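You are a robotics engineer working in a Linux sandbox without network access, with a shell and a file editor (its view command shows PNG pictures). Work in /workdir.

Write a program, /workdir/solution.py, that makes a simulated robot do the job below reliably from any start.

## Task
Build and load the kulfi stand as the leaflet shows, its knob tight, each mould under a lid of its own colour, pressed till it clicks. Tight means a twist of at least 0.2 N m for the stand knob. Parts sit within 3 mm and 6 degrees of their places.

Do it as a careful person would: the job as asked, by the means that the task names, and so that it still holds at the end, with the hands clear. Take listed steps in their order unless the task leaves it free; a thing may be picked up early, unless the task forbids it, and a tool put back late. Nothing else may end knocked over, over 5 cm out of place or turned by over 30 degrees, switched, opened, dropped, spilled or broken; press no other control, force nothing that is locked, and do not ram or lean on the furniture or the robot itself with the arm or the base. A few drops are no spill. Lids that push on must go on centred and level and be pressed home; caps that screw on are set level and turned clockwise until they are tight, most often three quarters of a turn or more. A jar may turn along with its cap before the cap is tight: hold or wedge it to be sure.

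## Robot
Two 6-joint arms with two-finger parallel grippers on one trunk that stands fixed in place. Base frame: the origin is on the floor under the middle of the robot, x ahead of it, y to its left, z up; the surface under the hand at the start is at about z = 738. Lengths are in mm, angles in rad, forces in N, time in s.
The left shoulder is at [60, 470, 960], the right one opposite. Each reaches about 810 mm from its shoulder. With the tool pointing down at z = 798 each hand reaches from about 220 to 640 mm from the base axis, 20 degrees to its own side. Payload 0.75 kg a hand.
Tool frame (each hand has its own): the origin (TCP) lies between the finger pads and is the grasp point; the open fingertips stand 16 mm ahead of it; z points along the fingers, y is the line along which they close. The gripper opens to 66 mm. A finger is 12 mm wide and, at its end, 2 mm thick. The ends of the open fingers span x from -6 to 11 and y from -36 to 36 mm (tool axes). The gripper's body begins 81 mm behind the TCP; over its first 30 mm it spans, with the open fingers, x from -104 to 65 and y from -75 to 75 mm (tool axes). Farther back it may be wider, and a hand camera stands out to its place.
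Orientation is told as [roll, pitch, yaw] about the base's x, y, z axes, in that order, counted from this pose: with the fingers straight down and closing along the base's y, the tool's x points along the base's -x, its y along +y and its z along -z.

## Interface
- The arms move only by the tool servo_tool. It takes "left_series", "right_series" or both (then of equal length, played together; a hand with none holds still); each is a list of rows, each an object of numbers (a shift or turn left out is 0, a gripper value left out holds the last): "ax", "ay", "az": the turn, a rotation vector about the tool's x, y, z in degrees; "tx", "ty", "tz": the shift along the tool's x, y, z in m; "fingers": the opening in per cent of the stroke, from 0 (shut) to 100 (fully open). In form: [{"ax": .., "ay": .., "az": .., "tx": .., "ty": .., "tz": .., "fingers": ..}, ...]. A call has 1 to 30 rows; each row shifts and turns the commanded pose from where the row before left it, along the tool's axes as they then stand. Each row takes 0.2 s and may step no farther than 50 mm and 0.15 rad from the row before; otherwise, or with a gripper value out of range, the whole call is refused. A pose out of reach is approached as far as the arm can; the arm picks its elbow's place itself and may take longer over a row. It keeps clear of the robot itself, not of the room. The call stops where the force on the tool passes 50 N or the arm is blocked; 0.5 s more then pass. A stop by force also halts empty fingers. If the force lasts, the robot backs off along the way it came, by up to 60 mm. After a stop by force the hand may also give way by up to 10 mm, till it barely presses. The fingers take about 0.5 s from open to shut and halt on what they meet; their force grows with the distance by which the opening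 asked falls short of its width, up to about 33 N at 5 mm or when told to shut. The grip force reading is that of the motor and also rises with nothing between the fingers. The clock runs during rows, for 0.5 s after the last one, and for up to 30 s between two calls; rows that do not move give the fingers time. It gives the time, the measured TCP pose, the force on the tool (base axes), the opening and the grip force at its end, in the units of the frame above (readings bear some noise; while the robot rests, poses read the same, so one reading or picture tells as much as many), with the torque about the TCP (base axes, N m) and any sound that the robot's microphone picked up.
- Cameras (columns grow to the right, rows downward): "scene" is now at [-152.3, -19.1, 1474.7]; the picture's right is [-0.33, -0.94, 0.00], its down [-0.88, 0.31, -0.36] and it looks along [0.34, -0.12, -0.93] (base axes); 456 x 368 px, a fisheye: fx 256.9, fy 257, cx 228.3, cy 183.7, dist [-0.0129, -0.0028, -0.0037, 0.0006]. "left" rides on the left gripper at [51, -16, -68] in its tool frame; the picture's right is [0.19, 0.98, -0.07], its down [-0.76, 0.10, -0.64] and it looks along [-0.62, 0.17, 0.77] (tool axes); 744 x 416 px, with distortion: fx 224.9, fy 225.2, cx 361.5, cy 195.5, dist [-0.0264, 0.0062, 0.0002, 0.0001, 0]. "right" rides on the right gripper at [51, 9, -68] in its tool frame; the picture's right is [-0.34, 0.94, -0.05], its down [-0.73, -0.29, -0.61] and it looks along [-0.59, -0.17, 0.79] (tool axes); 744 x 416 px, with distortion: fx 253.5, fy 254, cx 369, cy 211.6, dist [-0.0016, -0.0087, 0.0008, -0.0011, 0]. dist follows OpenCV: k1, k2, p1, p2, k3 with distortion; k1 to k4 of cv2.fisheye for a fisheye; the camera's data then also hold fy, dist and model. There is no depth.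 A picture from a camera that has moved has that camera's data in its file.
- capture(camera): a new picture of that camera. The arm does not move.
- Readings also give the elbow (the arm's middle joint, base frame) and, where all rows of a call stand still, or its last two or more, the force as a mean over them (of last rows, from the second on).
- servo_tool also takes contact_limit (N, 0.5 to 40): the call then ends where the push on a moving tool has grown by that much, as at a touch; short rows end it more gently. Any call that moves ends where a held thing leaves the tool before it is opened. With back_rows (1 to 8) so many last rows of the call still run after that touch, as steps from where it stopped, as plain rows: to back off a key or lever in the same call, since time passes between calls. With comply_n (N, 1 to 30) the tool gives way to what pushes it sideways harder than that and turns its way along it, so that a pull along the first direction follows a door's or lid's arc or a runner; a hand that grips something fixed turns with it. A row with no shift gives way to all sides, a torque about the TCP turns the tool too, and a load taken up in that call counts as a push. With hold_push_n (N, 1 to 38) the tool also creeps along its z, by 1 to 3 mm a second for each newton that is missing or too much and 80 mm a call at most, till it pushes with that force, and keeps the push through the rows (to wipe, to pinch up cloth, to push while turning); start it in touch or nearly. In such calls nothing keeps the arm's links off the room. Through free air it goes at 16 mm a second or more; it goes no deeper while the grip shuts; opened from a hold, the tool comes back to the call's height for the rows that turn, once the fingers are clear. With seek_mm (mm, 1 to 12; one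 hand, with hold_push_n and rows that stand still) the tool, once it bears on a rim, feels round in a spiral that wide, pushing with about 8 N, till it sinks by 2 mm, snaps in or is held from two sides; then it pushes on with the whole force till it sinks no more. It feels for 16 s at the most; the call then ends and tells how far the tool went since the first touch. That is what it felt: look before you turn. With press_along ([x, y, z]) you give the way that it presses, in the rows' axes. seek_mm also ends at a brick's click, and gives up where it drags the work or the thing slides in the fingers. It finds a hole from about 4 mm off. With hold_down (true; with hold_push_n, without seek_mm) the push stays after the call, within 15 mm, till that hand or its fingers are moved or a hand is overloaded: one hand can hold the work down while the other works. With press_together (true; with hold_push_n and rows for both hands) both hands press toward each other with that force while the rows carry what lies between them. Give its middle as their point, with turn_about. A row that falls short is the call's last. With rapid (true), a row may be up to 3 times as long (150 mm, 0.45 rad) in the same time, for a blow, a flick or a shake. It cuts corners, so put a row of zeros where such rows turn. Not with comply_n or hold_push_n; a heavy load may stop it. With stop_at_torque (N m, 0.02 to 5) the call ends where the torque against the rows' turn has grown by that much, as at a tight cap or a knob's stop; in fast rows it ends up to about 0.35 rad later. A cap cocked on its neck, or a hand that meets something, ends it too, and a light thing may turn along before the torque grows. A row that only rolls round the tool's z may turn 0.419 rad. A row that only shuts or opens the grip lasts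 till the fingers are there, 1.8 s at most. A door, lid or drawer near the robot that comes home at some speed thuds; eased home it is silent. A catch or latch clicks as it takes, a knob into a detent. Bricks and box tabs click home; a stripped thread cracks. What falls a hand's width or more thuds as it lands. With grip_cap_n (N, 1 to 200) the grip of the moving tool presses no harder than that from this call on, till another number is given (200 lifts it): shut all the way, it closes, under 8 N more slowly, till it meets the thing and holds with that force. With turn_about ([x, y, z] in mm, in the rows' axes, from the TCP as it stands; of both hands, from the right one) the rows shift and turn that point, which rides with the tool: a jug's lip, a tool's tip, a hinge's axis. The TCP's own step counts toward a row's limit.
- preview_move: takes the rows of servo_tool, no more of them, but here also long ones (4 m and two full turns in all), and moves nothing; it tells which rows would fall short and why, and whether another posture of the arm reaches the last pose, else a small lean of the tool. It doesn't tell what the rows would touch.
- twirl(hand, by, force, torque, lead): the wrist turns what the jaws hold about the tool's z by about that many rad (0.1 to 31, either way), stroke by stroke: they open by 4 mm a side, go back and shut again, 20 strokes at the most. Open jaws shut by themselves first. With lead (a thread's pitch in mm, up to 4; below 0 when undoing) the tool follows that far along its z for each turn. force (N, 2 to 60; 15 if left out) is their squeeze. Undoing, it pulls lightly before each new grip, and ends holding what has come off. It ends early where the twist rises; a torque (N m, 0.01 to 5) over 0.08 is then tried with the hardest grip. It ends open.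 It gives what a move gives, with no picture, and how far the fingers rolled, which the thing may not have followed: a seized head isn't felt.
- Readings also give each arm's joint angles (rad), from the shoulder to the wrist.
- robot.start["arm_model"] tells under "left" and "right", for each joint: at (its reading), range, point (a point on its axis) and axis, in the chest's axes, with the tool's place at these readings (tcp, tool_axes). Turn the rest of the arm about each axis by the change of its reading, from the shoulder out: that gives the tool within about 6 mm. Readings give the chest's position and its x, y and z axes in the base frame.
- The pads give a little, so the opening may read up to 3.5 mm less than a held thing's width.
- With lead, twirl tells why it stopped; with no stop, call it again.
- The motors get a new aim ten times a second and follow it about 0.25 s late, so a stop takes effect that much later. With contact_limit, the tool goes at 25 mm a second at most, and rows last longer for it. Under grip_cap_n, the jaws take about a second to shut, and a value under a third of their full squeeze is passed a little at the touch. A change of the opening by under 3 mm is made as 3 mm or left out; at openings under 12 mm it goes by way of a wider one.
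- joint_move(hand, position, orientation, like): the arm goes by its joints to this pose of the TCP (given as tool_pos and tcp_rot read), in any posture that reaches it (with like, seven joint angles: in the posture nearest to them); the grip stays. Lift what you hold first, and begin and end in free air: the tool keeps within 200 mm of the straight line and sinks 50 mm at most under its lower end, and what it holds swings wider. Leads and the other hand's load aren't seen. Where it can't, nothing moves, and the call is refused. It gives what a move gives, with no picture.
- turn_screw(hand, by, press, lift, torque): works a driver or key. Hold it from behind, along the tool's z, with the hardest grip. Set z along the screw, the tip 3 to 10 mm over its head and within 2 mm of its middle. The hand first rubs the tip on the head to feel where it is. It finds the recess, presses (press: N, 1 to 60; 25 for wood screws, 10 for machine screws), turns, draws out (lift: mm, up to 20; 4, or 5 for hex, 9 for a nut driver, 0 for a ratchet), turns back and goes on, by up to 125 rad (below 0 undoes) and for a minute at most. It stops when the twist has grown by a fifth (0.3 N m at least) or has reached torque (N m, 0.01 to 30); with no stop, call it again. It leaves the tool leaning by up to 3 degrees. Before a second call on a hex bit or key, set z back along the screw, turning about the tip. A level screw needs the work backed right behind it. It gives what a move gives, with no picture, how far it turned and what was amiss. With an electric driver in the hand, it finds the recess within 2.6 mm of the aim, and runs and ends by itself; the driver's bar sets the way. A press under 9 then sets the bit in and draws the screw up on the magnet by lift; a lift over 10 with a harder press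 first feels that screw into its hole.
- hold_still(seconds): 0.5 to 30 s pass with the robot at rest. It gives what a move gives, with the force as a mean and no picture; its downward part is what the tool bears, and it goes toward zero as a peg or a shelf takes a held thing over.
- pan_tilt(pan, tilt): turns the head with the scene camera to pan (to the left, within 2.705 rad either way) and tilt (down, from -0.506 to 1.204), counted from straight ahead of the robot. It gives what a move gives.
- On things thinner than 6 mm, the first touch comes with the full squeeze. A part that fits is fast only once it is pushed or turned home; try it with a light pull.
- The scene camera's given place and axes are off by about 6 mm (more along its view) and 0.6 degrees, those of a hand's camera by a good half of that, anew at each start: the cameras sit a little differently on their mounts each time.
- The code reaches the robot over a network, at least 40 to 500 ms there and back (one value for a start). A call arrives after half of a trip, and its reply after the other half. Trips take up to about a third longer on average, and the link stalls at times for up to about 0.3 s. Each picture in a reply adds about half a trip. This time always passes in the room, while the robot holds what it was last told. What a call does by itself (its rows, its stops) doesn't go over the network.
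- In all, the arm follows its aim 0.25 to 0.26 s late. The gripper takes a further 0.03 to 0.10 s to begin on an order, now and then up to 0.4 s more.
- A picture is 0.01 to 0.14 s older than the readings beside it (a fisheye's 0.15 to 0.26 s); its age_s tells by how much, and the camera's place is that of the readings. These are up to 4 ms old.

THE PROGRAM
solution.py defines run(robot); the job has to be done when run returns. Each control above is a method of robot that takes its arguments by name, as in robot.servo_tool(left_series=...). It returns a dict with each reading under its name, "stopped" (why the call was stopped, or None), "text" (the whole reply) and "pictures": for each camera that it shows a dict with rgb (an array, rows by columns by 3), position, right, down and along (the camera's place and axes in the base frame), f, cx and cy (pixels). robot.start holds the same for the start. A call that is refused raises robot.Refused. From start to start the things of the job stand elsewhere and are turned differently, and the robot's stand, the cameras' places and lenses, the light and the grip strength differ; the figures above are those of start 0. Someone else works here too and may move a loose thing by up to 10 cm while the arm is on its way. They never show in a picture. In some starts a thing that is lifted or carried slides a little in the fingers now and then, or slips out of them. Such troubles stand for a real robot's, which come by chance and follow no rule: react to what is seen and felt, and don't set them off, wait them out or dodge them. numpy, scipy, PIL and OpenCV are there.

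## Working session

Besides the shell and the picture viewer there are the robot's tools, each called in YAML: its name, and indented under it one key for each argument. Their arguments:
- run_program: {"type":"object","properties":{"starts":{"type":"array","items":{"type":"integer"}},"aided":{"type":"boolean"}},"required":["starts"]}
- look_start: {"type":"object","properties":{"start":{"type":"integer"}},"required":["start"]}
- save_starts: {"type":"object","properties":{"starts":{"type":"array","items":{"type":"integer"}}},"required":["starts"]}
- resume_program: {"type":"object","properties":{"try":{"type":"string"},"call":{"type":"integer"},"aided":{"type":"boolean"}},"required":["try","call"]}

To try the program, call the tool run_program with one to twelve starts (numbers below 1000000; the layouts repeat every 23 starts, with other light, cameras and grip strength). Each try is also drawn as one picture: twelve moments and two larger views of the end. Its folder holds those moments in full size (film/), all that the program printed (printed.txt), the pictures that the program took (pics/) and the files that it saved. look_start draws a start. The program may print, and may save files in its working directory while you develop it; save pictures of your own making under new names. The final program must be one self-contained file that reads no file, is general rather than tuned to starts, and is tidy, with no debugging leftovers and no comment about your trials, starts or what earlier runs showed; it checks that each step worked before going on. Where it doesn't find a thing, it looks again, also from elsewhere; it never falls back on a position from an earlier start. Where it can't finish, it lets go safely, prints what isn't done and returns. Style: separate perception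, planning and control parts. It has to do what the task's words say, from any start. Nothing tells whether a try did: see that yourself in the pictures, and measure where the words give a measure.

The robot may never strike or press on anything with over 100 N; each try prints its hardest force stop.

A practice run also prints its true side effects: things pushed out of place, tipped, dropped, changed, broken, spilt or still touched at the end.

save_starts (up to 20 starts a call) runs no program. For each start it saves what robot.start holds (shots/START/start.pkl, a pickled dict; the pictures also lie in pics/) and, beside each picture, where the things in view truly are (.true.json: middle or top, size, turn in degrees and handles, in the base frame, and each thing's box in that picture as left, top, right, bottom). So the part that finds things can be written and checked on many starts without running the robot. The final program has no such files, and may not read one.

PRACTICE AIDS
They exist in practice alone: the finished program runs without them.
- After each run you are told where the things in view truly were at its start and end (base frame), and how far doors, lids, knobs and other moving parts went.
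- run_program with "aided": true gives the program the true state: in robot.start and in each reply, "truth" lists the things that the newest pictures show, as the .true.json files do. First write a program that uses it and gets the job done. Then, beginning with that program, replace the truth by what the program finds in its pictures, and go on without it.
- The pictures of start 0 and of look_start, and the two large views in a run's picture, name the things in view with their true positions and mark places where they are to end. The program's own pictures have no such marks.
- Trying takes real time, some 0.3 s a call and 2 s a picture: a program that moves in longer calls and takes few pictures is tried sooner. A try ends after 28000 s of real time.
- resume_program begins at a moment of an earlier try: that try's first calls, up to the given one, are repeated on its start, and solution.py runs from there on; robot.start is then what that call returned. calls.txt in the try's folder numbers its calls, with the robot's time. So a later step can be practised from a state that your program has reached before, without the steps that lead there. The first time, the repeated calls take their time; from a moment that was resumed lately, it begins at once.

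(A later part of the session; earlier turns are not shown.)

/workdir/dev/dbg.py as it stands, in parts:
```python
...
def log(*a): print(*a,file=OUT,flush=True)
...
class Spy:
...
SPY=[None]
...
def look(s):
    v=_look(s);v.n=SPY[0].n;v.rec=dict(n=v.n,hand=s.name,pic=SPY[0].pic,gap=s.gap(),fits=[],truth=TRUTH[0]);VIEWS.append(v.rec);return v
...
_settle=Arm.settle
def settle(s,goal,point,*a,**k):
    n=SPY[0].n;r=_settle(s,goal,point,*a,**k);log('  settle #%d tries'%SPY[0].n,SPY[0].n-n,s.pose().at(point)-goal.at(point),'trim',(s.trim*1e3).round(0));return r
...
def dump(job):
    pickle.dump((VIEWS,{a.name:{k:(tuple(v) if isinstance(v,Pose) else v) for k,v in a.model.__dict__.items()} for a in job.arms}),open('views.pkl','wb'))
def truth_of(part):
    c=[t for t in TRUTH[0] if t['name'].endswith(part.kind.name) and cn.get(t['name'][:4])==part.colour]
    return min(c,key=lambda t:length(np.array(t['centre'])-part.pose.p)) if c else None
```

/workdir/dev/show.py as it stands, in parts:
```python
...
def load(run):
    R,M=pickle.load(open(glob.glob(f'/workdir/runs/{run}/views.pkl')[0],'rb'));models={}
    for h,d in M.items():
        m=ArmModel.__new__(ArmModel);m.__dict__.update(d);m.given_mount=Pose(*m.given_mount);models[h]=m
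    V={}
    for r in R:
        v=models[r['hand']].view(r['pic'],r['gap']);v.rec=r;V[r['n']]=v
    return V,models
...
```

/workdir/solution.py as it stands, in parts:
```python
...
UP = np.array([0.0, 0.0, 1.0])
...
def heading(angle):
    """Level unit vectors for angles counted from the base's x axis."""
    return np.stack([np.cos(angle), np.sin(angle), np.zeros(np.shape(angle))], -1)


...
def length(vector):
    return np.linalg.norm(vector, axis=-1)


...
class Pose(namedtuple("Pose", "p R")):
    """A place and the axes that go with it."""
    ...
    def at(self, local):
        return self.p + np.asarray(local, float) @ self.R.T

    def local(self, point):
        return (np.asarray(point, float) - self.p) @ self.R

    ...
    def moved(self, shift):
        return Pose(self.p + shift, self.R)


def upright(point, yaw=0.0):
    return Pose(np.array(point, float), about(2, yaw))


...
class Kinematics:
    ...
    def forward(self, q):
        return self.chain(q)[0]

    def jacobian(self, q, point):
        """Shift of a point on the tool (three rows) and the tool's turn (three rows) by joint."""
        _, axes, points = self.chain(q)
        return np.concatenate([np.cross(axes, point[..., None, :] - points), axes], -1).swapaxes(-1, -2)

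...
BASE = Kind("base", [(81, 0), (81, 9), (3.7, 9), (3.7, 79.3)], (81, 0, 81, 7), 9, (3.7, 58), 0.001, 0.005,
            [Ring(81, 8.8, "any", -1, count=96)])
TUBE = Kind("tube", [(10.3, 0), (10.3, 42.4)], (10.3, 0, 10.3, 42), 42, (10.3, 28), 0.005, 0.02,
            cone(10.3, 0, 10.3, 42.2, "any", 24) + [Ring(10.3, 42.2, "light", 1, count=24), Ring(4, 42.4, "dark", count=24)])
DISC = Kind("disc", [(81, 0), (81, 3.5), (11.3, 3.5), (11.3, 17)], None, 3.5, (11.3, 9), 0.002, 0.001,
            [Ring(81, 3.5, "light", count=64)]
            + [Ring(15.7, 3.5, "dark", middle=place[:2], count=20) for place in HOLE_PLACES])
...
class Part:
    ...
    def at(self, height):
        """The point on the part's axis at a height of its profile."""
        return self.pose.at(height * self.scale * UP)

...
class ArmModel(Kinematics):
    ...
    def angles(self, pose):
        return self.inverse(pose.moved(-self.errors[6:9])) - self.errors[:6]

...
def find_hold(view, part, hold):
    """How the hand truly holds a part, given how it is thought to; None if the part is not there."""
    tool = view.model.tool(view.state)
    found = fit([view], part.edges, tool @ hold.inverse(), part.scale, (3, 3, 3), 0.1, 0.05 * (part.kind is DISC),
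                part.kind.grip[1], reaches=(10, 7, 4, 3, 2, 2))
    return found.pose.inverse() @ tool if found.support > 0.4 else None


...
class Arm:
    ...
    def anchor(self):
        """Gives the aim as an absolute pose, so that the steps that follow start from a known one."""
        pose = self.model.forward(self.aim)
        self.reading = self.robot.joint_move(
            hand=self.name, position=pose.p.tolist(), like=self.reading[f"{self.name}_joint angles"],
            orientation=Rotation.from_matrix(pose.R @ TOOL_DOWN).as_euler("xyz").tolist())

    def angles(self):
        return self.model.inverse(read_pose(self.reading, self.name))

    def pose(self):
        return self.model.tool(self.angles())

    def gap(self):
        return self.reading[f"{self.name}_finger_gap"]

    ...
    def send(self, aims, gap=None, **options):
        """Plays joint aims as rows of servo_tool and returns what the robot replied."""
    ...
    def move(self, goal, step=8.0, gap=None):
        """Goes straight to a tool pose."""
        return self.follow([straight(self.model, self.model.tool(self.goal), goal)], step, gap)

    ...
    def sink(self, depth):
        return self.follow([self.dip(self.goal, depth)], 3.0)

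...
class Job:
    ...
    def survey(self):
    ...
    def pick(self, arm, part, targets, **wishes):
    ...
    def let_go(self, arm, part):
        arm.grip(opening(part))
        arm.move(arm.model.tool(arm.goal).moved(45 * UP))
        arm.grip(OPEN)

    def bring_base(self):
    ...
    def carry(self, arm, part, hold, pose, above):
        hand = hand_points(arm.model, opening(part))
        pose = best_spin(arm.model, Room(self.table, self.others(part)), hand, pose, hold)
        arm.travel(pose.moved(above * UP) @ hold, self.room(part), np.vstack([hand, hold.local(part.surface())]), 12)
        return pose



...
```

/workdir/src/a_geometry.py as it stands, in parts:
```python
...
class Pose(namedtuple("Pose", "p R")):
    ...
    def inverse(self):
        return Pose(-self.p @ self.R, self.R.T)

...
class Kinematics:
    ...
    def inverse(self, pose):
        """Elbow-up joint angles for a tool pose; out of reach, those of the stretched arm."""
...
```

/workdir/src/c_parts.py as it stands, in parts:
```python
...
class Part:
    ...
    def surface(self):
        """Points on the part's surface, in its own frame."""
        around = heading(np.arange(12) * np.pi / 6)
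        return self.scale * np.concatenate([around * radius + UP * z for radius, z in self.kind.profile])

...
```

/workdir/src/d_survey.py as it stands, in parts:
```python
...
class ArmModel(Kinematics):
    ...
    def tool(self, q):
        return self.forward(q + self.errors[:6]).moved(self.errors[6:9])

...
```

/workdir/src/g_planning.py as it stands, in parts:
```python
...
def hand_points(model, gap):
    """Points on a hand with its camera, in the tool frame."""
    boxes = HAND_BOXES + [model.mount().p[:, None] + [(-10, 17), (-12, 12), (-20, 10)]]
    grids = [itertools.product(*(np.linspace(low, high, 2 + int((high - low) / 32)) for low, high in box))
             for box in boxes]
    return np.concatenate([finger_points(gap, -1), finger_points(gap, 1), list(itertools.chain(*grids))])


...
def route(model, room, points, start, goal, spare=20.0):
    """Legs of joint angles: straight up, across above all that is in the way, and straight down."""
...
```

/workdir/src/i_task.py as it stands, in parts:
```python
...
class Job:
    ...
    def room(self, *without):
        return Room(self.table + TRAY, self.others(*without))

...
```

```bash
cd /workdir && sed -n 60,95p runs/012_start9/out.txt | cut -c1-260; cat dev/e7.py; ls runs/017_start9/pics | head -5; sed -n 148,156p runs/017_start9/calls.txt
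```

```text
  fit recognise yellow mould [177, 180] sup 0.16 seen 0.94 p [570.3 251.5 754.4] d [-0.7  2.2 -0.5] ax [0.7 0.4]
  fit recognise yellow mould [177, 180] sup 0.23 seen 0.96 p [581.4 315.8 757.2] d [ 0.3 -1.5  2.2] ax [0.5 0.5]
  fit recognise yellow mould [177, 180, 182] sup 0.76 seen 1.00 p [556.9 285.1 754.6] d [-0.6 -0.3  0. ] ax [0.8 0.5]
  settle #191 tries 8 [-0.83 -0.18 -0.56] trim [ 4. -6. -1. -2.  6.  7.]
  fit find_hold yellow mould [195] sup 0.78 seen 0.83 p [555.5 284.9 756.9] d [-1.5  0.   2.1] ax [1.1 1.5]
gap 36.6 32.7 lean 0.5288501058227595 q [-0.36  0.78  1.09  0.03  1.29  0.05]
lag [0.1  0.1  1.   3.51 3.78 4.51]
  fit find_hold yellow mould [197] sup 0.76 seen 0.85 p [553.9 285.4 795.4] d [-2.  -0.5  2. ] ax [1.8 1.9]
  fit find_hold yellow mould [200] sup 0.92 seen 0.81 p [331.6  -4.9 845.4] d [ 0.7 -2.8  0.2] ax [-1.   2.1]
  fit run yellow mould [203] sup 0.58 seen 1.00 p [331.   -4.8 846.2] d [-0.2  0.2  0.7] ax [-1.4 -2.1]
  fit run yellow mould [205] sup 0.42 seen 1.00 p [331.2  -5.8 845. ] d [ 0.1 -0.9 -0.5] ax [-0.5 -1.2]
  settle #213 tries 4 [ 0.32 -0.22 -0.38] trim [ 7. -9.  5. -7.  0.  9.]
== base 217
  fit recognise base [219, 222] sup 0.88 seen 0.85 p [467.7  20.8 748.8] d [-0.1 -0.3  0.1] ax [0. 0.]
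  fit recognise base [219, 222] sup 0.12 seen 0.69 p [476.6  55.8 747. ] d [ 0.8  0.6 -1.7] ax [0. 0.]
  fit recognise base [219, 222] sup 0.23 seen 0.73 p [441.7   4.9 746.3] d [-0.1 -0.2 -2.4] ax [0. 0.]
  fit recognise base [219, 222, 224] sup 0.88 seen 0.77 p [467.7  20.8 748.8] d [ 0.  0. -0.] ax [ 0. -0.]
  settle #231 tries 6 [ 0.61 -0.54  1.25] trim [  6. -24.  24.  -3. -10.   5.]
  fit find_hold base [235] sup 0.94 seen 0.36 p [468.3  22.3 748.9] d [ 0.3  1.3 -0.2] ax [0.  1.1]
gap 7.0 32.7 lean 9.996104643682946 q [-0.84  0.99  0.79  0.04  1.2  -0.04]
lag [-0.29 42.92  7.    4.98  4.05 -1.62]
  fit find_hold base [237] sup 0.91 seen 0.35 p [461.7  30.1 760.7] d [ 0.5  0.5 -0.1] ax [ 1.5 -0.9]
   #240 servo_tool: stops so far: 1, the hardest at 50 N / stopped in row 5 (left hand): the force on the tool passed its limit at 50 N (the readings are from after the stop); the commanded pose is now the measured one
Traceback (most recent call last):
  File "solution.py", line 1198, in run
    arm.settle(home.moved(30*UP),PAD,1);arm.move(home);arm.grip(opening(part));arm.move(home.moved(60*UP));arm.grip(OPEN)
    ~~~~~~~~~~^^^^^^^^^^^^^^^^^^^^^^^^^
  File "solution.py", line 1168, in settle
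    n=SPY[0].n;r=_settle(s,goal,point,*a,**k);log('  settle #%d tries'%SPY[0].n,SPY[0].n-n,s.pose().at(point)-goal.at(point),'trim',(s.trim*1e3).round(0));return r
                 ~~~~~~~^^^^^^^^^^^^^^^^^^^^^
  File "solution.py", line 1024, in settle
    self.follow([q - 0.014 * sinking, q], 6.0)
    ~~~~~~~~~~~^^^^^^^^^^^^^^^^^^^^^^^^^^^^^^^
  File "solution.py", line 1005, in follow
    return self.send(aims + aims[-1:], gap)
           ~~~~~~~~~^^^^^^^^^^^^^^^^^^^^^^^
def run(robot):
    job=Job(Spy(robot))
    try:
        job.survey();log('surveyed',time.time()-T0)
        job.robot.capture(camera='scene');t=truth_of(job.part(TUBE));job.part(TUBE).pose=upright(t['centre'][:2]+[t['foot_top_z'][0]])
        near=lambda k:min((p for p in job.parts if p.kind is k),key=lambda p:length(p.pose.p-[300,300,0]))
        for part,arm,other in ((job.part(TUBE),job.right,job.left),(job.part(KNOB),job.right,job.left),(job.part(DISC),job.right,job.left),(near(LID),job.left,job.right),(near(MOULD),job.left,job.right),(job.part(BASE),job.left,job.right)):
            log('==',part,SPY[0].n)
            show=upright([330,0,job.table+(100 if part.kind is not BASE else 30)])
            hold=job.pick(arm,part,[show]);home=arm.model.tool(arm.goal);log('gap',arm.gap(),arm.reading[arm.name+'_finger_force'],'lean',np.arccos(-home.R[2,2])/DEG,'q',arm.goal)
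            arm.move(home.moved(40*UP));log('lag',(arm.angles()-arm.goal)*1e3)
            hold=find_hold(arm.look(),part,hold) or hold
            pts=np.concatenate([hand_points(arm.model,arm.gap()),hold.local(part.surface())])
            sp=best_spin(arm.model,job.room(part),pts,show,hold)
            if sp and part.kind is not BASE:
                arm.travel(sp@hold,job.room(part),pts)
                hold=find_hold(arm.look(),part,hold) or hold
                tgt=show.p+UP*(10 if part.kind is not MOULD else 60);d=150 if part.kind is not DISC else 215
                for lean in (62,80):
                    P=viewpoints(other.model,job.room(part),tgt,[(y,lean,d) for y in (0,-15,15,-30,30)],10)
                    if P: job.go(other,P[0]);v=other.look();fit([v],part.edges,arm.pose()@hold.inverse(),part.scale,(2,2,2),.05)
                job.park(other)
                arm.travel(home.moved(40*UP),job.room(part),pts)
            arm.settle(home.moved(30*UP),PAD,1);arm.move(home);arm.grip(opening(part));arm.move(home.moved(60*UP));arm.grip(OPEN)
    except Exception: log(traceback.format_exc())
    dump(job)
000_left.json
000_left.png
000_right.json
000_right.png
000_scene.json
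148 368.3 s servo_tool
149 369.3 s servo_tool
150 370.1 s joint_move
151 370.2 s capture
152 373.7 s servo_tool
153 376.4 s servo_tool
154 379.2 s servo_tool
155 382.8 s servo_tool
156 386.4 s servo_tool
```

```bash
cd /workdir/dev && python show.py 017_start9 600 2 124f 151f 104f 142f && cp ../v/a.png ../v/b.png && python show.py 017_start12 600 2 191f 199f 181f 204f
```

```text
(no output)
```

View /workdir/v/b.png

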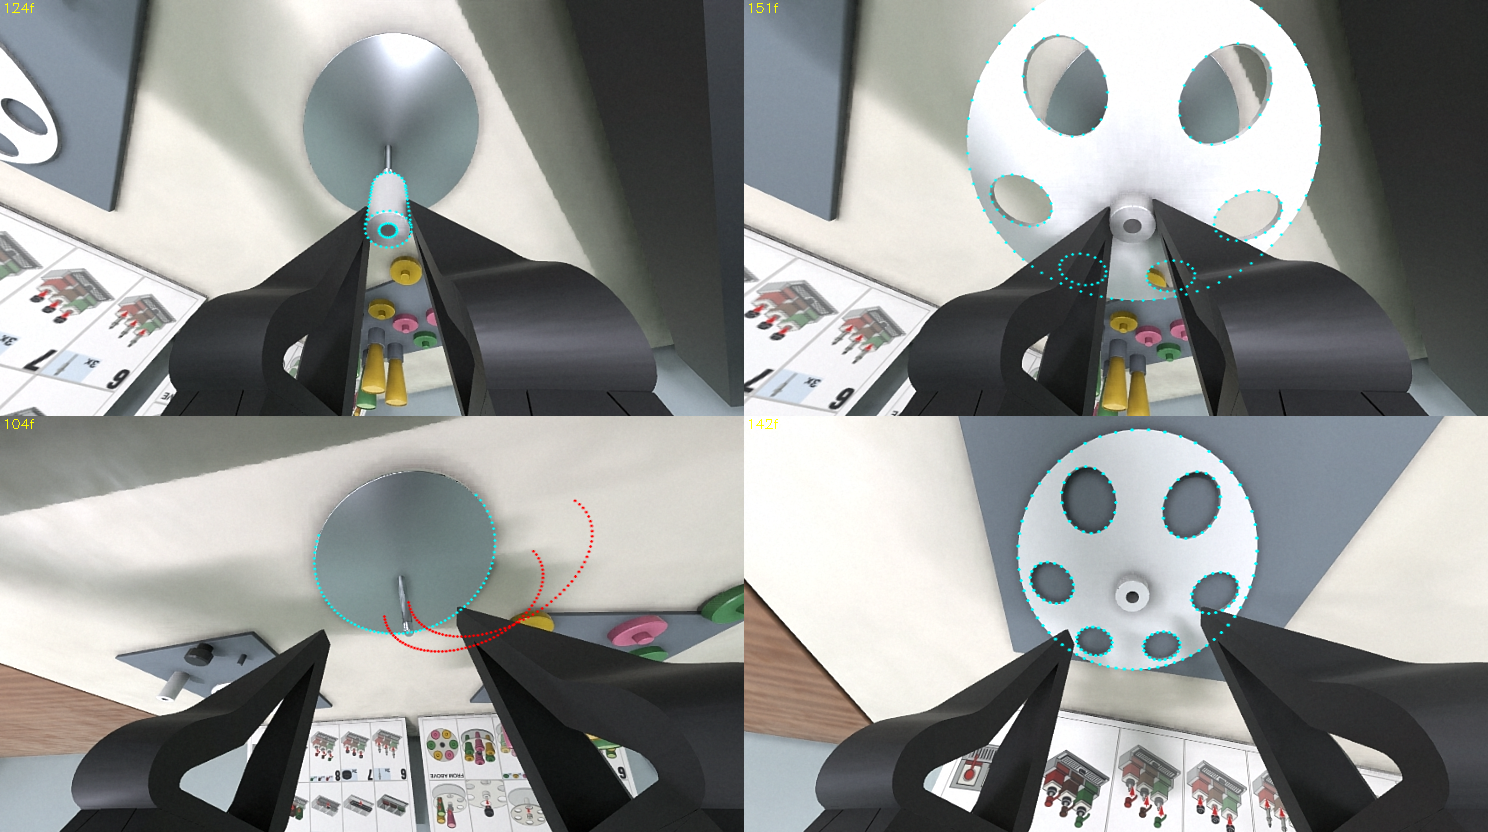

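View /workdir/v/a.png

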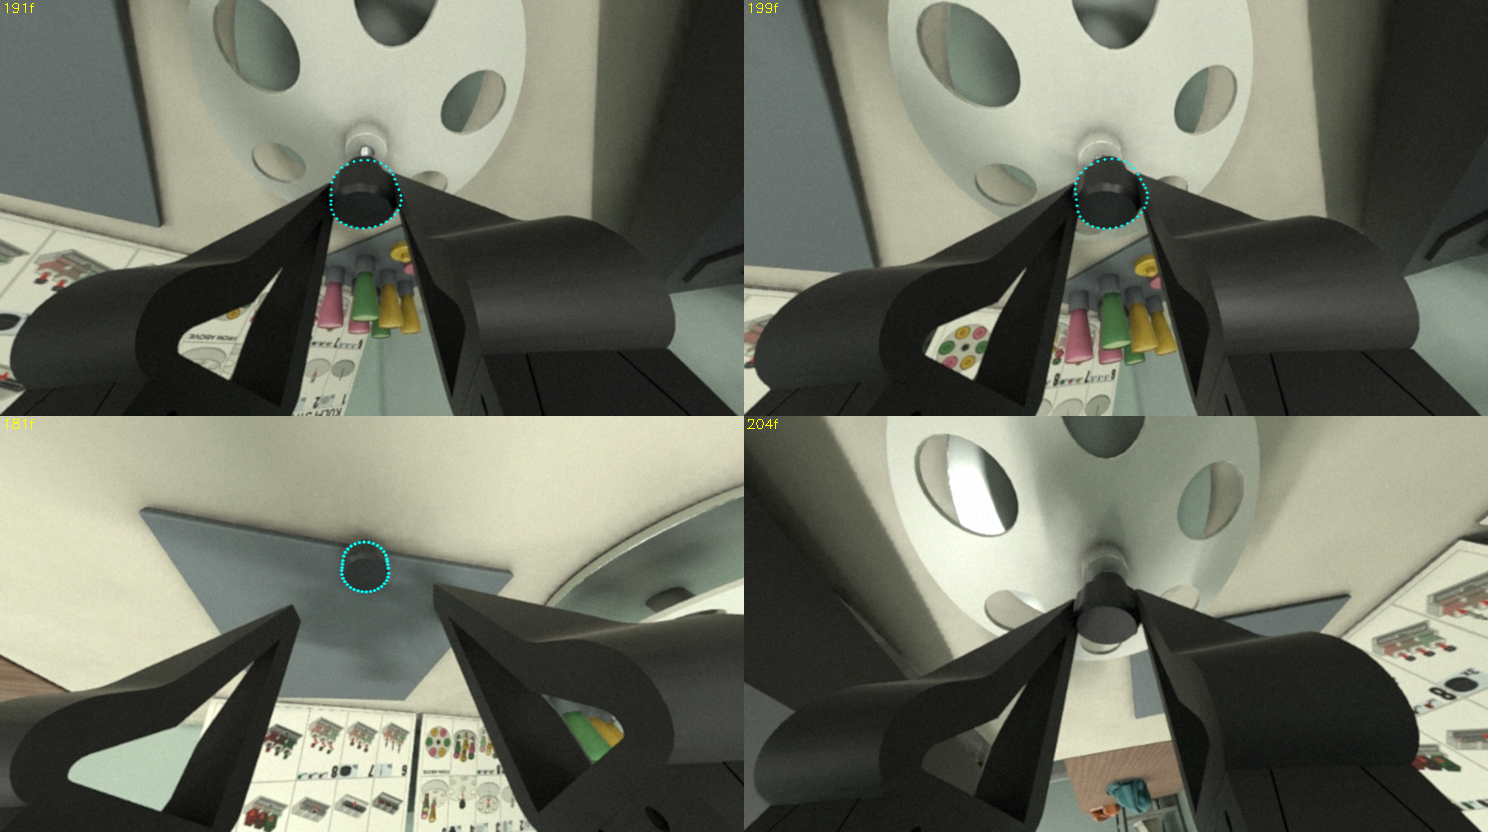

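```bash
cd /workdir
cat > mk.sh <<'E'
#!/bin/bash
cd /workdir; cat src/*.py "$@" > solution.py
if [ -n "$CK" ]; then python - "$CK" >> solution.py <<'P'
import sys,base64,pickle
n,b=pickle.load(open(sys.argv[1],'rb'));print('STATE=(%d,%r)'%(n,base64.b64encode(b)));print('resume at call',n,file=sys.stderr)
P
fi
E
cat >> dev/dbg.py <<'E'
import io,base64
STATE=None
class Pk(pickle.Pickler):
    def persistent_id(s,o):
        if isinstance(o,Spy): return 'robot'
        if isinstance(o,Kind): return o.name.upper()
        if isinstance(o,type) and globals().get(o.__name__) is o and o.__module__==__name__: return o.__name__
class Un(pickle.Unpickler):
    def persistent_load(s,k): return SPY[0] if k=='robot' else globals()[k]
def checkpoint(job,name,**extra):
    for a in job.arms: a.reading={k:v for k,v in a.reading.items() if k not in('pictures','truth')}
    b=io.BytesIO();Pk(b).dump((job,extra));pickle.dump((SPY[0].n,b.getvalue()),open('ck_%s.pkl'%name,'wb'));log('CK',name,SPY[0].n,'t=%.0f'%(time.time()-T0))
def begin(robot):
    SPY[0]=Spy(robot)
    if STATE is None: return Job(SPY[0]),{}
    SPY[0].n=STATE[0];return Un(io.BytesIO(base64.b64decode(STATE[1]))).load()
def state(tag,arm,hold,entry):
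    m=(arm.pose().at(hold.local(np.zeros(3)))-entry.p)@entry.R
    log(tag,'#%d'%SPY[0].n,m.round(1),'lag',((arm.angles()-arm.aim)*1e3).round(),'gap',arm.gap(),'M',arm.reading[arm.name+'_moment'][2],'F',arm.reading[arm.name+'_contact_force']);return m
E
cat > dev/e10.py <<'E'
def raster(arm,foot,radial=4.,across=3.,strokes=14):
    a=arm.aim;J=arm.model.jacobian(a,arm.model.forward(a).at(foot));l4,l5=length(J[:2,3]),length(J[:2,4]);aims=[]
    for k,s in enumerate(np.r_[np.linspace(0,-1,strokes//3),np.linspace(-1,1,strokes)]):
        aims+=[a+[0,0,0,s*across/l4,(-1)**k*radial/l5*f,0] for f in (0,1)]
    arm.send(aims+[a,a])
def run(robot):
    job,X=begin(robot)
    try:
        if not X:
            job.survey()
            job.robot.capture(camera='scene');t=truth_of(job.part(TUBE));job.part(TUBE).pose=upright(t['centre'][:2]+[t['foot_top_z'][0]])
            checkpoint(job,'survey');job.bring_base();base=job.part(BASE);arm=job.right
            for part in (job.part(TUBE),job.part(DISC)):
                entry=upright(base.at(79.3));hold=job.pick(arm,part,[entry]);entry=job.carry(arm,part,hold,entry,15)
                hold=find_hold(arm.look(),part,hold) or hold;foot=hold.local(np.zeros(3));checkpoint(job,part.kind.name,hold=hold,entry=entry)
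                if part.kind is DISC: break
                arm.settle(entry@hold,foot,.6,5,6);arm.sink(11);m=state('touch',arm,hold,entry)
                if m[2]>-2.8: raster(arm,foot);m=state('raster',arm,hold,entry)
                assert m[2]<-2.8
                seat=Pose(base.at(9),entry.R);arm.move(seat.moved(-3*UP)@hold,4);state('seated',arm,hold,seat);part.pose=seat;job.let_go(arm,part)
        else: hold,entry=X['hold'],X['entry'];foot=hold.local(np.zeros(3));arm=job.right
        for k in range(14):
            off=heading(k*2.4)*1.6;log('--',k,off@entry.R);arm.trim*=0
            _settle(arm,entry.moved(off)@hold,foot,.6,5,4);arm.sink(11 if k<9 else 5);m=state('touch',arm,hold,entry)
            if m[2]>-2.8:
                if k<9: raster(arm,foot);state('raster',arm,hold,entry)
                else:
                    g=arm.goal
                    try: arm.send([arm.aim]*3,seek_mm=4,hold_push_n=6)
                    except Trouble as e: log(e)
                    state('seek',arm,hold,entry);arm.aim=arm.goal=arm.angles()
            arm.move(entry.moved(12*UP)@hold,4);arm.anchor()
            if k%3==2: h=find_hold(arm.look(),job.part(DISC),hold)
    except Exception: log(traceback.format_exc())
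    dump(job)
E
./mk.sh dev/dbg.py dev/e10.py
```

```text
(no output)
```

run_program:
  starts: [9]
  aided: true

```text
start 9: the program ran to its end; ended at 764 s after 265 calls; force stops 0; side effects: kulfi disc is still touched; picture: runs/018_start9/film.png
truly, at the start (base frame, mm): kulfi stand base middle [470.0, 22.0, 786.0], turned -99.0 degrees; spacer tube middle [438.0, -325.0, 775.0], turned -62.0 degrees; mould holder disc middle [553.0, -266.0, 763.0], turned 160.0 degrees; pistachio kulfi mould middle [634.0, 346.0, 799.0], turned 69.0 degrees; mango kulfi mould middle [559.0, 287.0, 799.0], turned -170.0 degrees; rose kulfi mould middle [613.0, 208.0, 799.0], turned -102.0 degrees; pistachio kulfi mould middle [549.0, 218.0, 799.0], turned -121.0 degrees; mango kulfi mould middle [570.0, 355.0, 799.0], turned 100.0 degrees; rose kulfi mould middle [623.0, 277.0, 799.0], turned 146.0 degrees; stand knob middle [379.0, -231.0, 766.0], turned -69.0 degrees; green mould lid middle [399.0, 376.0, 761.0], turned 144.0 degrees; yellow mould lid middle [494.0, 229.0, 764.0], turned 14.0 degrees; pink mould lid middle [490.0, 287.0, 764.0], turned 22.0 degrees; green mould lid middle [496.0, 357.0, 764.0], turned -115.0 degrees; yellow mould lid middle [405.0, 180.0, 761.0], turned -25.0 degrees; pink mould lid middle [429.0, 304.0, 764.0], turned -1.0 degrees
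truly, at the end (base frame, mm): kulfi stand base middle [304.0, 44.0, 786.0], turned -95.0 degrees; spacer tube middle [304.0, 43.0, 777.0], turned -16.0 degrees; mould holder disc middle [309.0, 34.0, 840.0], turned -143.0 degrees; pistachio kulfi mould middle [634.0, 346.0, 799.0], turned 69.0 degrees; mango kulfi mould middle [559.0, 287.0, 799.0], turned -170.0 degrees; rose kulfi mould middle [613.0, 208.0, 799.0], turned -102.0 degrees; pistachio kulfi mould middle [549.0, 218.0, 799.0], turned -121.0 degrees; mango kulfi mould middle [570.0, 355.0, 799.0], turned 100.0 degrees; rose kulfi mould middle [623.0, 277.0, 799.0], turned 146.0 degrees; stand knob middle [379.0, -231.0, 766.0], turned -69.0 degrees; green mould lid middle [399.0, 376.0, 761.0], turned 144.0 degrees; yellow mould lid middle [494.0, 229.0, 764.0], turned 14.0 degrees; pink mould lid middle [490.0, 287.0, 764.0], turned 22.0 degrees; green mould lid middle [496.0, 357.0, 764.0], turned -115.0 degrees; yellow mould lid middle [405.0, 180.0, 761.0], turned -25.0 degrees; pink mould lid middle [429.0, 304.0, 764.0], turned -1.0 degrees
```

```bash
cd /workdir && grep -v "fit recog" runs/018_start9/out.txt | cut -c1-330
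```

```text
CK survey 64 t=97
  settle #84 tries 8 [ 0.03 -0.01  0.55] trim [ 2. -1. -9. -1.  6.  1.]
drag [-158.69   14.56   -0.  ] 7.1 [  1.7    5.26 -14.37  -5.28   9.94  -1.79] z 1.2921728977538578
drag [-6.41 -1.44 -0.  ] 7.1 [  9.6    7.5  -17.46   9.64  10.88  -6.45] z 0.7177041781326352
drag [ 0.45 -0.55 -0.  ] 7.1 [ 10.47   6.18 -15.01   6.77  11.62  -0.93] z 0.7159883461888512
  settle #119 tries 3 [-0.07 -0.18  0.31] trim [ 1.  4. -2. -0.  7.  2.]
  fit find_hold tube [125] sup 1.00 seen 0.69 p [309.2  34.1 842.8] d [-0.5 -0.   1. ] ax [-0.6 -0.5]
CK tube 125 t=204
  settle #129 tries 4 [0.91 1.11 5.63] trim [ 1.  1. -7. -1.  6.  0.]
touch #130 [-1.5 -0.4 -6. ] lag [-3.  3. 13. -2. -6. -5.] gap 19.0 M -0.02 F [-9.1, -17.8, -1.5]
seated #132 [-0.3  0.1  1.5] lag [-2.  2.  1. -4. 13. -5.] gap 19.0 M -0.02 F [0.9, 0.5, 9.0]
  settle #149 tries 2 [-0.59  0.13 -1.31] trim [ 0. -2.  1.  1.  0. -2.]
  fit find_hold disc [155] sup 0.83 seen 0.66 p [308.4  35.2 839.8] d [-0.1  0.4 -0.5] ax [ 0.1 -0. ]
CK disc 155 t=266
-- 0 [ 0.21 -1.59  0.  ]
touch #159 [ 0.6 -0.9 -0.5] lag [-2. -1.  3.  0. -2. -2.] gap 21.2 M 0.0 F [-7.6, -16.9, 3.1]
raster #161 [ 3.1  0.6 -0.6] lag [-1.  2. -1.  8. -6. -3.] gap 21.2 M 0.01 F [1.7, 6.4, 11.0]
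-- 1 [0.92 1.31 0.  ]
touch #166 [ 1.3  1.7 -0.3] lag [-2.  1.  2. -0.  3.  0.] gap 21.2 M 0.01 F [-8.1, -17.8, 4.8]
raster #168 [ 3.2  3.  -0.4] lag [ -2.  -3.  10.   7. -11.  -3.] gap 21.2 M -0.02 F [7.0, 15.7, 13.7]
-- 2 [-1.56 -0.35  0.  ]
touch #175 [-1.2 -0.2 -0.3] lag [-2. -3.  7. -3. -3.  1.] gap 21.2 M 0.03 F [1.9, 3.4, 5.7]
raster #177 [ 1.   2.5 -0.5] lag [ 0. -1.  5.  6. -6. -0.] gap 21.2 M 0.01 F [-6.0, -10.2, 5.3]
  fit find_hold disc [180] sup 0.82 seen 0.66 p [307.6  37.5 844. ] d [-0.   0.1  0.1] ax [ 0.2 -0.6]
-- 3 [ 1.39 -0.8   0.  ]
touch #185 [ 2.3 -0.3 -0.5] lag [-3.  3. -1. -1.  1. -1.] gap 21.2 M 0.04 F [-5.5, -11.9, 6.2]
raster #187 [ 3.3  1.7 -0.6] lag [-2. -1.  6.  7. -7. -2.] gap 21.2 M -0.02 F [4.0, 8.4, 11.9]
-- 4 [-0.48  1.53  0.  ]
touch #191 [0.7 1.  3.3] lag [ -2. -11.   3.  -2.   0.   1.] gap 21.2 M 0.01 F [-6.1, -15.5, 6.9]
raster #193 [3.3 2.5 2.9] lag [-1. -9. -0.  5. -7. -0.] gap 21.2 M -0.01 F [2.2, 6.4, 13.5]
-- 5 [-0.67 -1.45  0.  ]
touch #200 [ 0.5 -1.3  3.2] lag [-2. -6.  1. -2. -0.  1.] gap 21.2 M 0.04 F [8.3, 13.4, 14.9]
raster #202 [2.3 1.1 3.2] lag [-1. -4. -2.  7. -1. -1.] gap 21.2 M 0.03 F [1.5, 3.3, 14.8]
  fit find_hold disc [205] sup 0.79 seen 0.67 p [308.   36.  838.6] d [-0.1 -0.1 -3.4] ax [ 0.1 -0.2]
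-- 6 [1.48 0.61 0.  ]
touch #209 [3.1 0.5 3.1] lag [-2. -5. -5. -3.  4. -3.] gap 21.2 M 0.03 F [-8.3, -16.0, 8.0]
raster #211 [4.6 1.6 3.1] lag [-2. -6. -4.  3. -2.  1.] gap 21.2 M 0.02 F [-4.9, -10.7, 10.3]
-- 7 [-1.5   0.55  0.  ]
touch #216 [-0.7  0.6  3.2] lag [-2. -8.  0. -3.  3.  3.] gap 21.2 M 0.01 F [-7.5, -15.4, 7.2]
raster #218 [1.6 1.5 3.2] lag [-3. -8.  0.  6. -5. -4.] gap 21.2 M -0.02 F [2.3, 4.8, 14.2]
-- 8 [ 0.74 -1.42  0.  ]
touch #225 [ 1.5 -1.2  3.1] lag [-1. -6.  5. -5.  1. -2.] gap 21.1 M 0.03 F [-1.0, -4.5, 9.3]
raster #227 [ 4.7 -0.2  3. ] lag [ -1.  -6.   5.   5. -11.  -2.] gap 21.1 M -0.06 F [-4.7, -7.1, 8.3]
  fit find_hold disc [230] sup 0.31 seen 0.68 p [309.3  37.7 839.7] d [-0.1  2.1 -2.6] ax [0.  2.8]
-- 9 [0.41 1.55 0.  ]
touch #235 [1.5 1.5 3.2] lag [-4.  3.  4. -0. -1. -1.] gap 21.1 M 0.06 F [1.8, 1.3, 4.2]
   #236 servo_tool: the right tool went since the first touch: [-7.2, 3.6, -27.0] / stopped in row 3 (right hand): it sank and bears again, or is held from two sides; the commanded pose is now the measured one
the right arm stopped: stopped in row 3 (right hand): it sank and bears again, or is held from two sides; the commanded pose is now the measured one
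seek #236 [  4.6   9.3 -23.9] lag [0. 0. 0. 0. 0. 0.] gap 21.1 M -0.01 F [7.8, 14.7, 5.3]
-- 10 [-1.35 -0.86  0.  ]
touch #243 [-0.6 -0.9  3. ] lag [-3.  3.  0. -3.  2.  0.] gap 21.1 M 0.02 F [-0.6, -3.2, 8.5]
   #244 servo_tool: the right tool went since the first touch: [-9.0, 1.3, -0.1]
seek #244 [-0.2  8.2  3.2] lag [ 13. -15.  35.  -3. -19.  16.] gap 21.1 M 0.04 F [-7.1, -15.9, 11.0]
-- 11 [ 1.58 -0.27  0.  ]
touch #248 [ 3.1 -1.1  3.1] lag [-2. -2.  8. -4. -7. -5.] gap 21.1 M 0.07 F [7.7, 15.0, 13.7]
   #249 servo_tool: the right tool went since the first touch: [4.8, -7.7, -0.2]
seek #249 [-4.  -6.6  2.9] lag [-18. -29.  58.   1. -32. -11.] gap 21.1 M -0.02 F [10.6, 17.0, 10.8]
  fit find_hold disc [252] sup 0.23 seen 0.68 p [305.8  37.7 836.7] d [-1.   1.5 -1.4] ax [-2.2  1.3]
-- 12 [-0.98  1.27  0.  ]
touch #257 [-0.3  0.9  3. ] lag [-4.  1.  5. -2. -1. -7.] gap 21.1 M 0.06 F [4.1, 6.7, 10.6]
   #258 servo_tool: the right tool went since the first touch: [-10.0, 1.8, 0.0]
seek #258 [ 0.2 11.2  2.9] lag [ 14. -15.  37.  -3. -20.  19.] gap 21.1 M 0.04 F [-6.9, -16.5, 10.0]
-- 13 [-0.14 -1.59  0.  ]
touch #262 [ 1.1 -2.2  3. ] lag [-2.  3. -2. -4.  4. -3.] gap 20.6 M 0.06 F [1.4, 2.6, 10.0]
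   #263 servo_tool: the right tool went since the first touch: [5.8, -7.7, -0.3]
seek #263 [-6.  -8.7  2.8] lag [-19. -30.  61.   2. -35. -15.] gap 20.6 M 0.0 F [8.8, 15.0, 9.9]
```

```bash
cd /workdir && cat > dev/e11.py <<'E'
def run(robot):
    job,X=begin(robot)
    try:
        hold,entry=X['hold'],X['entry'];foot=hold.local(np.zeros(3));arm=job.right
        pos=lambda:(arm.pose().at(foot)-entry.p)@entry.R
        for k,(F,rows,side) in enumerate(((8,3,1),(8,3,-1),(4,3,1),(4,3,-1))):
            off=entry.R@[0,-1.5*side,0];log('--',k,F);arm.trim*=0
            _settle(arm,entry.moved(off)@hold,foot,.6,4,4);arm.sink(6);a=arm.aim;J=arm.model.jacobian(a,arm.model.forward(a).at(foot))
            a=a-J[2]*F/arm.STIFFNESS;arm.send(np.linspace(arm.aim,a,3));m=state('touch',arm,hold,entry);l4,l5=length(J[:2,3]),length(J[:2,4]);L=[]
            for i in range(20):
                arm.send(np.linspace(arm.aim,a+[0,0,0,-side*i*.25/l4,(-1)**i*3.5/l5,0],rows+1)[1:]);L.append(pos())
                if L[-1][2]<m[2]-1.5: break
            log(' '.join('(%.1f %.1f %.1f)'%tuple(p) for p in L));state('end',arm,hold,entry)
            arm.send([a]);arm.move(entry.moved(12*UP)@hold,4);arm.anchor()
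            h=find_hold(arm.look(),job.part(DISC),hold)
    except Exception: log(traceback.format_exc())
    dump(job)
E
CK=runs/018_start9/ck_disc.pkl ./mk.sh dev/dbg.py dev/e11.py
```

```text
resume at call 155
```

resume_program:
  try: "018_start9"
  call: 155
  aided: true

```text
start 9: the program ran to its end; ended at 552 s after 115 calls; force stops 0; side effects: kulfi disc is still touched; picture: runs/019_start9/film.png
truly, at the start (base frame, mm): kulfi stand base middle [470.0, 22.0, 786.0], turned -99.0 degrees; spacer tube middle [438.0, -325.0, 775.0], turned -62.0 degrees; mould holder disc middle [553.0, -266.0, 763.0], turned 160.0 degrees; pistachio kulfi mould middle [634.0, 346.0, 799.0], turned 69.0 degrees; mango kulfi mould middle [559.0, 287.0, 799.0], turned -170.0 degrees; rose kulfi mould middle [613.0, 208.0, 799.0], turned -102.0 degrees; pistachio kulfi mould middle [549.0, 218.0, 799.0], turned -121.0 degrees; mango kulfi mould middle [570.0, 355.0, 799.0], turned 100.0 degrees; rose kulfi mould middle [623.0, 277.0, 799.0], turned 146.0 degrees; stand knob middle [379.0, -231.0, 766.0], turned -69.0 degrees; green mould lid middle [399.0, 376.0, 761.0], turned 144.0 degrees; yellow mould lid middle [494.0, 229.0, 764.0], turned 14.0 degrees; pink mould lid middle [490.0, 287.0, 764.0], turned 22.0 degrees; green mould lid middle [496.0, 357.0, 764.0], turned -115.0 degrees; yellow mould lid middle [405.0, 180.0, 761.0], turned -25.0 degrees; pink mould lid middle [429.0, 304.0, 764.0], turned -1.0 degrees
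truly, at the end (base frame, mm): kulfi stand base middle [302.0, 40.0, 786.0], turned -95.0 degrees; mould holder disc middle [311.0, 37.0, 849.0], turned -157.0 degrees; pistachio kulfi mould middle [634.0, 346.0, 799.0], turned 69.0 degrees; mango kulfi mould middle [559.0, 287.0, 799.0], turned -170.0 degrees; rose kulfi mould middle [613.0, 208.0, 799.0], turned -102.0 degrees; pistachio kulfi mould middle [549.0, 218.0, 799.0], turned -121.0 degrees; mango kulfi mould middle [570.0, 355.0, 799.0], turned 100.0 degrees; rose kulfi mould middle [623.0, 277.0, 799.0], turned 146.0 degrees; stand knob middle [379.0, -231.0, 766.0], turned -69.0 degrees; green mould lid middle [399.0, 376.0, 761.0], turned 144.0 degrees; yellow mould lid middle [494.0, 229.0, 764.0], turned 14.0 degrees; pink mould lid middle [490.0, 287.0, 764.0], turned 22.0 degrees; green mould lid middle [496.0, 357.0, 764.0], turned -115.0 degrees; yellow mould lid middle [405.0, 180.0, 761.0], turned -25.0 degrees; pink mould lid middle [429.0, 304.0, 764.0], turned -1.0 degrees; mould board middle [536.0, 290.0, 764.0], turned -99.0 degrees
```

```bash
cd /workdir; ls runs | tail -1; grep -v "fit recog" runs/019*/out.txt | cut -c1-430
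```

```text
019_start9
-- 0 8
touch #161 [-0.2 -1.6 -0.4] lag [ -3. -12. -10.  -2.   1.  -7.] gap 21.2 M 0.02 F [-1.2, -4.9, 14.2]
(-2.2 -0.5 -0.4) (1.6 -1.9 -0.4) (-1.2 -0.5 -0.4) (0.7 -1.3 -0.4) (-2.1 -0.2 -0.5) (1.0 -1.1 -0.5) (-0.9 -0.4 -0.3) (0.3 -1.1 -0.5) (-2.0 -0.3 -0.3) (1.7 -1.8 -0.5) (-0.6 -0.8 -0.4) (1.5 -1.8 -0.4) (-0.1 -1.2 -0.4) (2.2 -2.0 -0.4) (-1.5 -0.8 -0.3) (0.4 -2.0 -0.3) (-2.0 -1.2 -0.3) (2.0 -2.4 -0.4) (-0.5 -1.5 -0.5) (0.0 -1.7 -0.5)
end #181 [ 0.  -1.7 -0.5] lag [  1. -11. -10.   7.  16.   7.] gap 21.2 M 0.02 F [-8.6, -15.0, 13.0]
  fit find_hold disc [185] sup 0.82 seen 0.66 p [307.8  37.  842.3] d [-0.1  0.1  0.1] ax [ 0.1 -0.4]
-- 1 8
touch #188 [-0.2  1.9 -0.6] lag [ -2. -15.  -6.  -3.   1.  -3.] gap 21.2 M -0.03 F [-5.7, -13.0, 10.6]
(-2.0 2.6 -0.3) (1.6 1.7 -0.4) (-0.1 2.2 -0.4) (0.6 2.4 -0.6) (-1.4 3.1 -0.2) (0.5 2.4 -0.7) (0.7 2.4 -0.6) (1.2 2.5 -0.5) (-1.8 4.2 -0.6) (2.5 2.8 -0.7) (-0.2 3.9 -0.6) (2.4 3.2 -0.4) (0.3 4.3 -0.7) (2.3 3.7 -0.6) (-0.5 4.5 -0.3) (1.4 4.0 -0.5) (0.8 4.3 -0.5) (2.3 4.1 -0.6) (0.1 5.1 -0.5) (2.1 4.7 -0.8)
end #208 [ 2.1  4.7 -0.8] lag [ -4. -15.  -5.  -4.  10.  -4.] gap 21.2 M 0.02 F [2.4, 3.1, 18.8]
  fit find_hold disc [212] sup 0.84 seen 0.66 p [309.6  35.8 841.1] d [-0.   0.1  0.1] ax [ 0.1 -0.5]
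-- 2 4
touch #218 [ 0.3 -1.1 -0.5] lag [-3. -1. -6. -1.  2. -0.] gap 21.2 M 0.02 F [-1.4, -4.6, 8.3]
(-2.1 -0.0 -0.4) (0.9 -1.2 -0.7) (-0.3 -0.7 -0.4) (0.9 -1.3 -0.6) (-0.8 -0.7 -0.5) (1.3 -1.4 -0.6) (0.5 -1.1 -0.6) (0.9 -1.5 -0.6) (-1.7 -0.6 -0.6) (1.7 -1.9 -0.6) (-0.8 -1.0 -0.5) (1.1 -2.1 -0.5) (-1.5 -1.2 -0.2) (0.6 -1.9 -0.5) (0.0 -1.8 -0.5) (1.5 -2.6 -0.4) (-0.5 -1.9 -0.4) (0.9 -2.4 -0.4) (-1.4 -1.7 -0.6) (1.1 -2.4 -0.3)
end #238 [ 1.1 -2.4 -0.3] lag [  1.   1. -11.   7.  18.   3.] gap 21.2 M 0.01 F [-6.6, -13.4, 10.3]
  fit find_hold disc [242] sup 0.83 seen 0.66 p [308.9  37.1 842.5] d [-0.1  0.1  0.2] ax [ 0.4 -0.6]
-- 3 4
touch #246 [-0.5  2.3 -0.5] lag [-3. -8.  6. -1. -4. -4.] gap 21.2 M 0.0 F [0.1, -3.0, 9.6]
(-2.7 3.1 -0.7) (1.4 1.9 -0.7) (-1.0 3.0 -0.7) (2.1 2.1 -0.6) (-2.1 3.6 -0.3) (1.1 2.5 -0.6) (-0.9 3.8 -0.5) (1.4 3.5 -0.5) (-1.7 4.3 -0.5) (1.5 3.5 -0.6) (0.1 4.4 -0.7) (3.3 3.5 -0.6) (0.2 4.9 -0.6) (3.3 4.1 -0.3) (-0.5 5.2 -0.6) (3.1 4.0 -0.7) (-0.4 5.6 -0.6) (3.0 4.6 -0.8) (1.3 5.5 -0.7) (4.1 4.8 -0.5)
end #266 [ 4.1  4.8 -0.5] lag [-3. -2. -5. -4.  6. -5.] gap 21.2 M 0.03 F [6.0, 10.0, 15.0]
  fit find_hold disc [270] sup 0.82 seen 0.66 p [309.2  37.3 843.2] d [-0.1  0.1  0.2] ax [ 0.1 -0.9]
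```

```bash
cd /workdir/dev && cat > tr.py <<'E'
import pickle,sys,glob
for r in sys.argv[2:]:
    R,M=pickle.load(open(glob.glob(f'/workdir/runs/{r}*/views.pkl')[0],'rb'));last={};print(r)
    for v in R:
        for t in v['truth'] or []:
            if any(k in t['name'] for k in sys.argv[1].split(',')):
                s=(t['centre'],t.get('turn_deg',t.get('turn')),t['foot_top_z'])
                if last.get(t['name'])!=s: print(' ',v['n'],t['name'],*s)
                last[t['name']]=s
E
python tr.py base 017_start9 018 019 013_start9; python -c "
import pickle;R,M=pickle.load(open('/workdir/runs/019_start9/views.pkl','rb'));print(R[0]['truth'][:2])"
```

```text
017_start9
  68 kulfi stand base [470.0, 22.0, 786.0] None [747.0, 825.0]
  100 kulfi stand base [312.0, 35.0, 786.0] None [747.0, 825.0]
  151 kulfi stand base [307.0, 38.0, 786.0] None [747.0, 825.0]
018
  68 kulfi stand base [470.0, 22.0, 786.0] None [747.0, 825.0]
  100 kulfi stand base [311.0, 35.0, 786.0] None [747.0, 825.0]
  155 kulfi stand base [302.0, 40.0, 786.0] None [747.0, 825.0]
  252 kulfi stand base [304.0, 44.0, 786.0] None [747.0, 825.0]
019
  185 kulfi stand base [302.0, 40.0, 786.0] None [747.0, 825.0]
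013_start9
  47 kulfi stand base [470.0, 22.0, 786.0] None [747.0, 825.0]
  70 kulfi stand base [310.0, 36.0, 786.0] None [747.0, 825.0]
  143 kulfi stand base [310.0, 35.0, 786.0] None [747.0, 825.0]
  152 kulfi stand base [310.0, 37.0, 786.0] None [747.0, 825.0]
  223 kulfi stand base [309.0, 36.0, 786.0] None [747.0, 825.0]
[{'name': 'kulfi stand base', 'centre': [302.0, 40.0, 786.0], 'size': [160.0, 160.0, 78.0], 'yaw': -95.0, 'tilt': 0, 'foot_top_z': [747.0, 825.0]}, {'name': 'spacer tube', 'centre': [302.0, 40.0, 777.0], 'size': [20.0, 20.0, 42.0], 'yaw': -16.0, 'tilt': 0, 'foot_top_z': [756.0, 798.0]}]
```

```bash
cd /workdir && sed -n 104,160p runs/018_start9/calls.txt | awk '{printf "%s:%s(%.1f) ", $1, substr($4,1,3), $2-p; p=$2}'; echo; cat >> dev/common.py <<'E'
import io
class Un(pickle.Unpickler):
    def persistent_load(s,k): return None if k=='robot' else globals()[k]
def ck(run,name): return Un(io.BytesIO(pickle.load(open(glob.glob(f'/workdir/runs/{run}*/ck_{name}.pkl')[0],'rb'))[1])).load()
E
cd dev; python - <<'E'
from common import *
job,X=ck('018','disc');arm=job.right;disc=job.part(DISC);hold=X['hold'];entry=X['entry'];base=job.part(BASE)
pts=np.vstack([hand_points(arm.model,30),hold.local(disc.surface())])
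legs=route(arm.model,job.room(disc),pts,disc.pose@hold,entry.moved(15*UP)@hold,12)
for q in legs[1][10::2]:
    p=(arm.model.tool(q)@hold.inverse()).p-base.at(79.3);print(round(length(p[:2])),round(p[2],1))
E
```

```text
104:cap(251.5) 105:ser(7.0) 106:ser(3.4) 107:joi(0.8) 108:cap(0.2) 109:ser(6.6) 110:ser(0.8) 111:joi(0.9) 112:cap(0.1) 113:ser(4.4) 114:joi(0.8) 115:cap(0.1) 116:ser(2.8) 117:ser(3.6) 118:ser(3.6) 119:ser(3.6) 120:ser(3.9) 121:ser(1.4) 122:ser(6.6) 123:ser(2.2) 124:joi(0.8) 125:cap(0.1) 126:ser(3.5) 127:ser(3.7) 128:ser(3.6) 129:ser(3.6) 130:ser(2.6) 131:ser(6.6) 132:ser(1.8) 133:ser(2.3) 134:ser(3.4) 135:ser(1.4) 136:ser(6.7) 137:ser(2.4) 138:joi(0.8) 139:cap(0.1) 140:ser(6.7) 141:ser(0.8) 142:joi(0.8) 143:cap(0.1) 144:ser(4.5) 145:joi(0.8) 146:cap(0.1) 147:ser(3.1) 148:ser(3.6) 149:ser(3.6) 150:ser(3.0) 151:ser(1.4) 152:ser(6.7) 153:ser(1.0) 154:joi(0.8) 155:cap(0.1) 156:ser(3.7) 157:ser(3.6) 158:ser(3.6) 159:ser(2.7) 160:ser(6.6) 
225 -26.5
191 -20.3
157 -13.9
122 -7.6
88 -1.2
53 5.3
18 11.8
```

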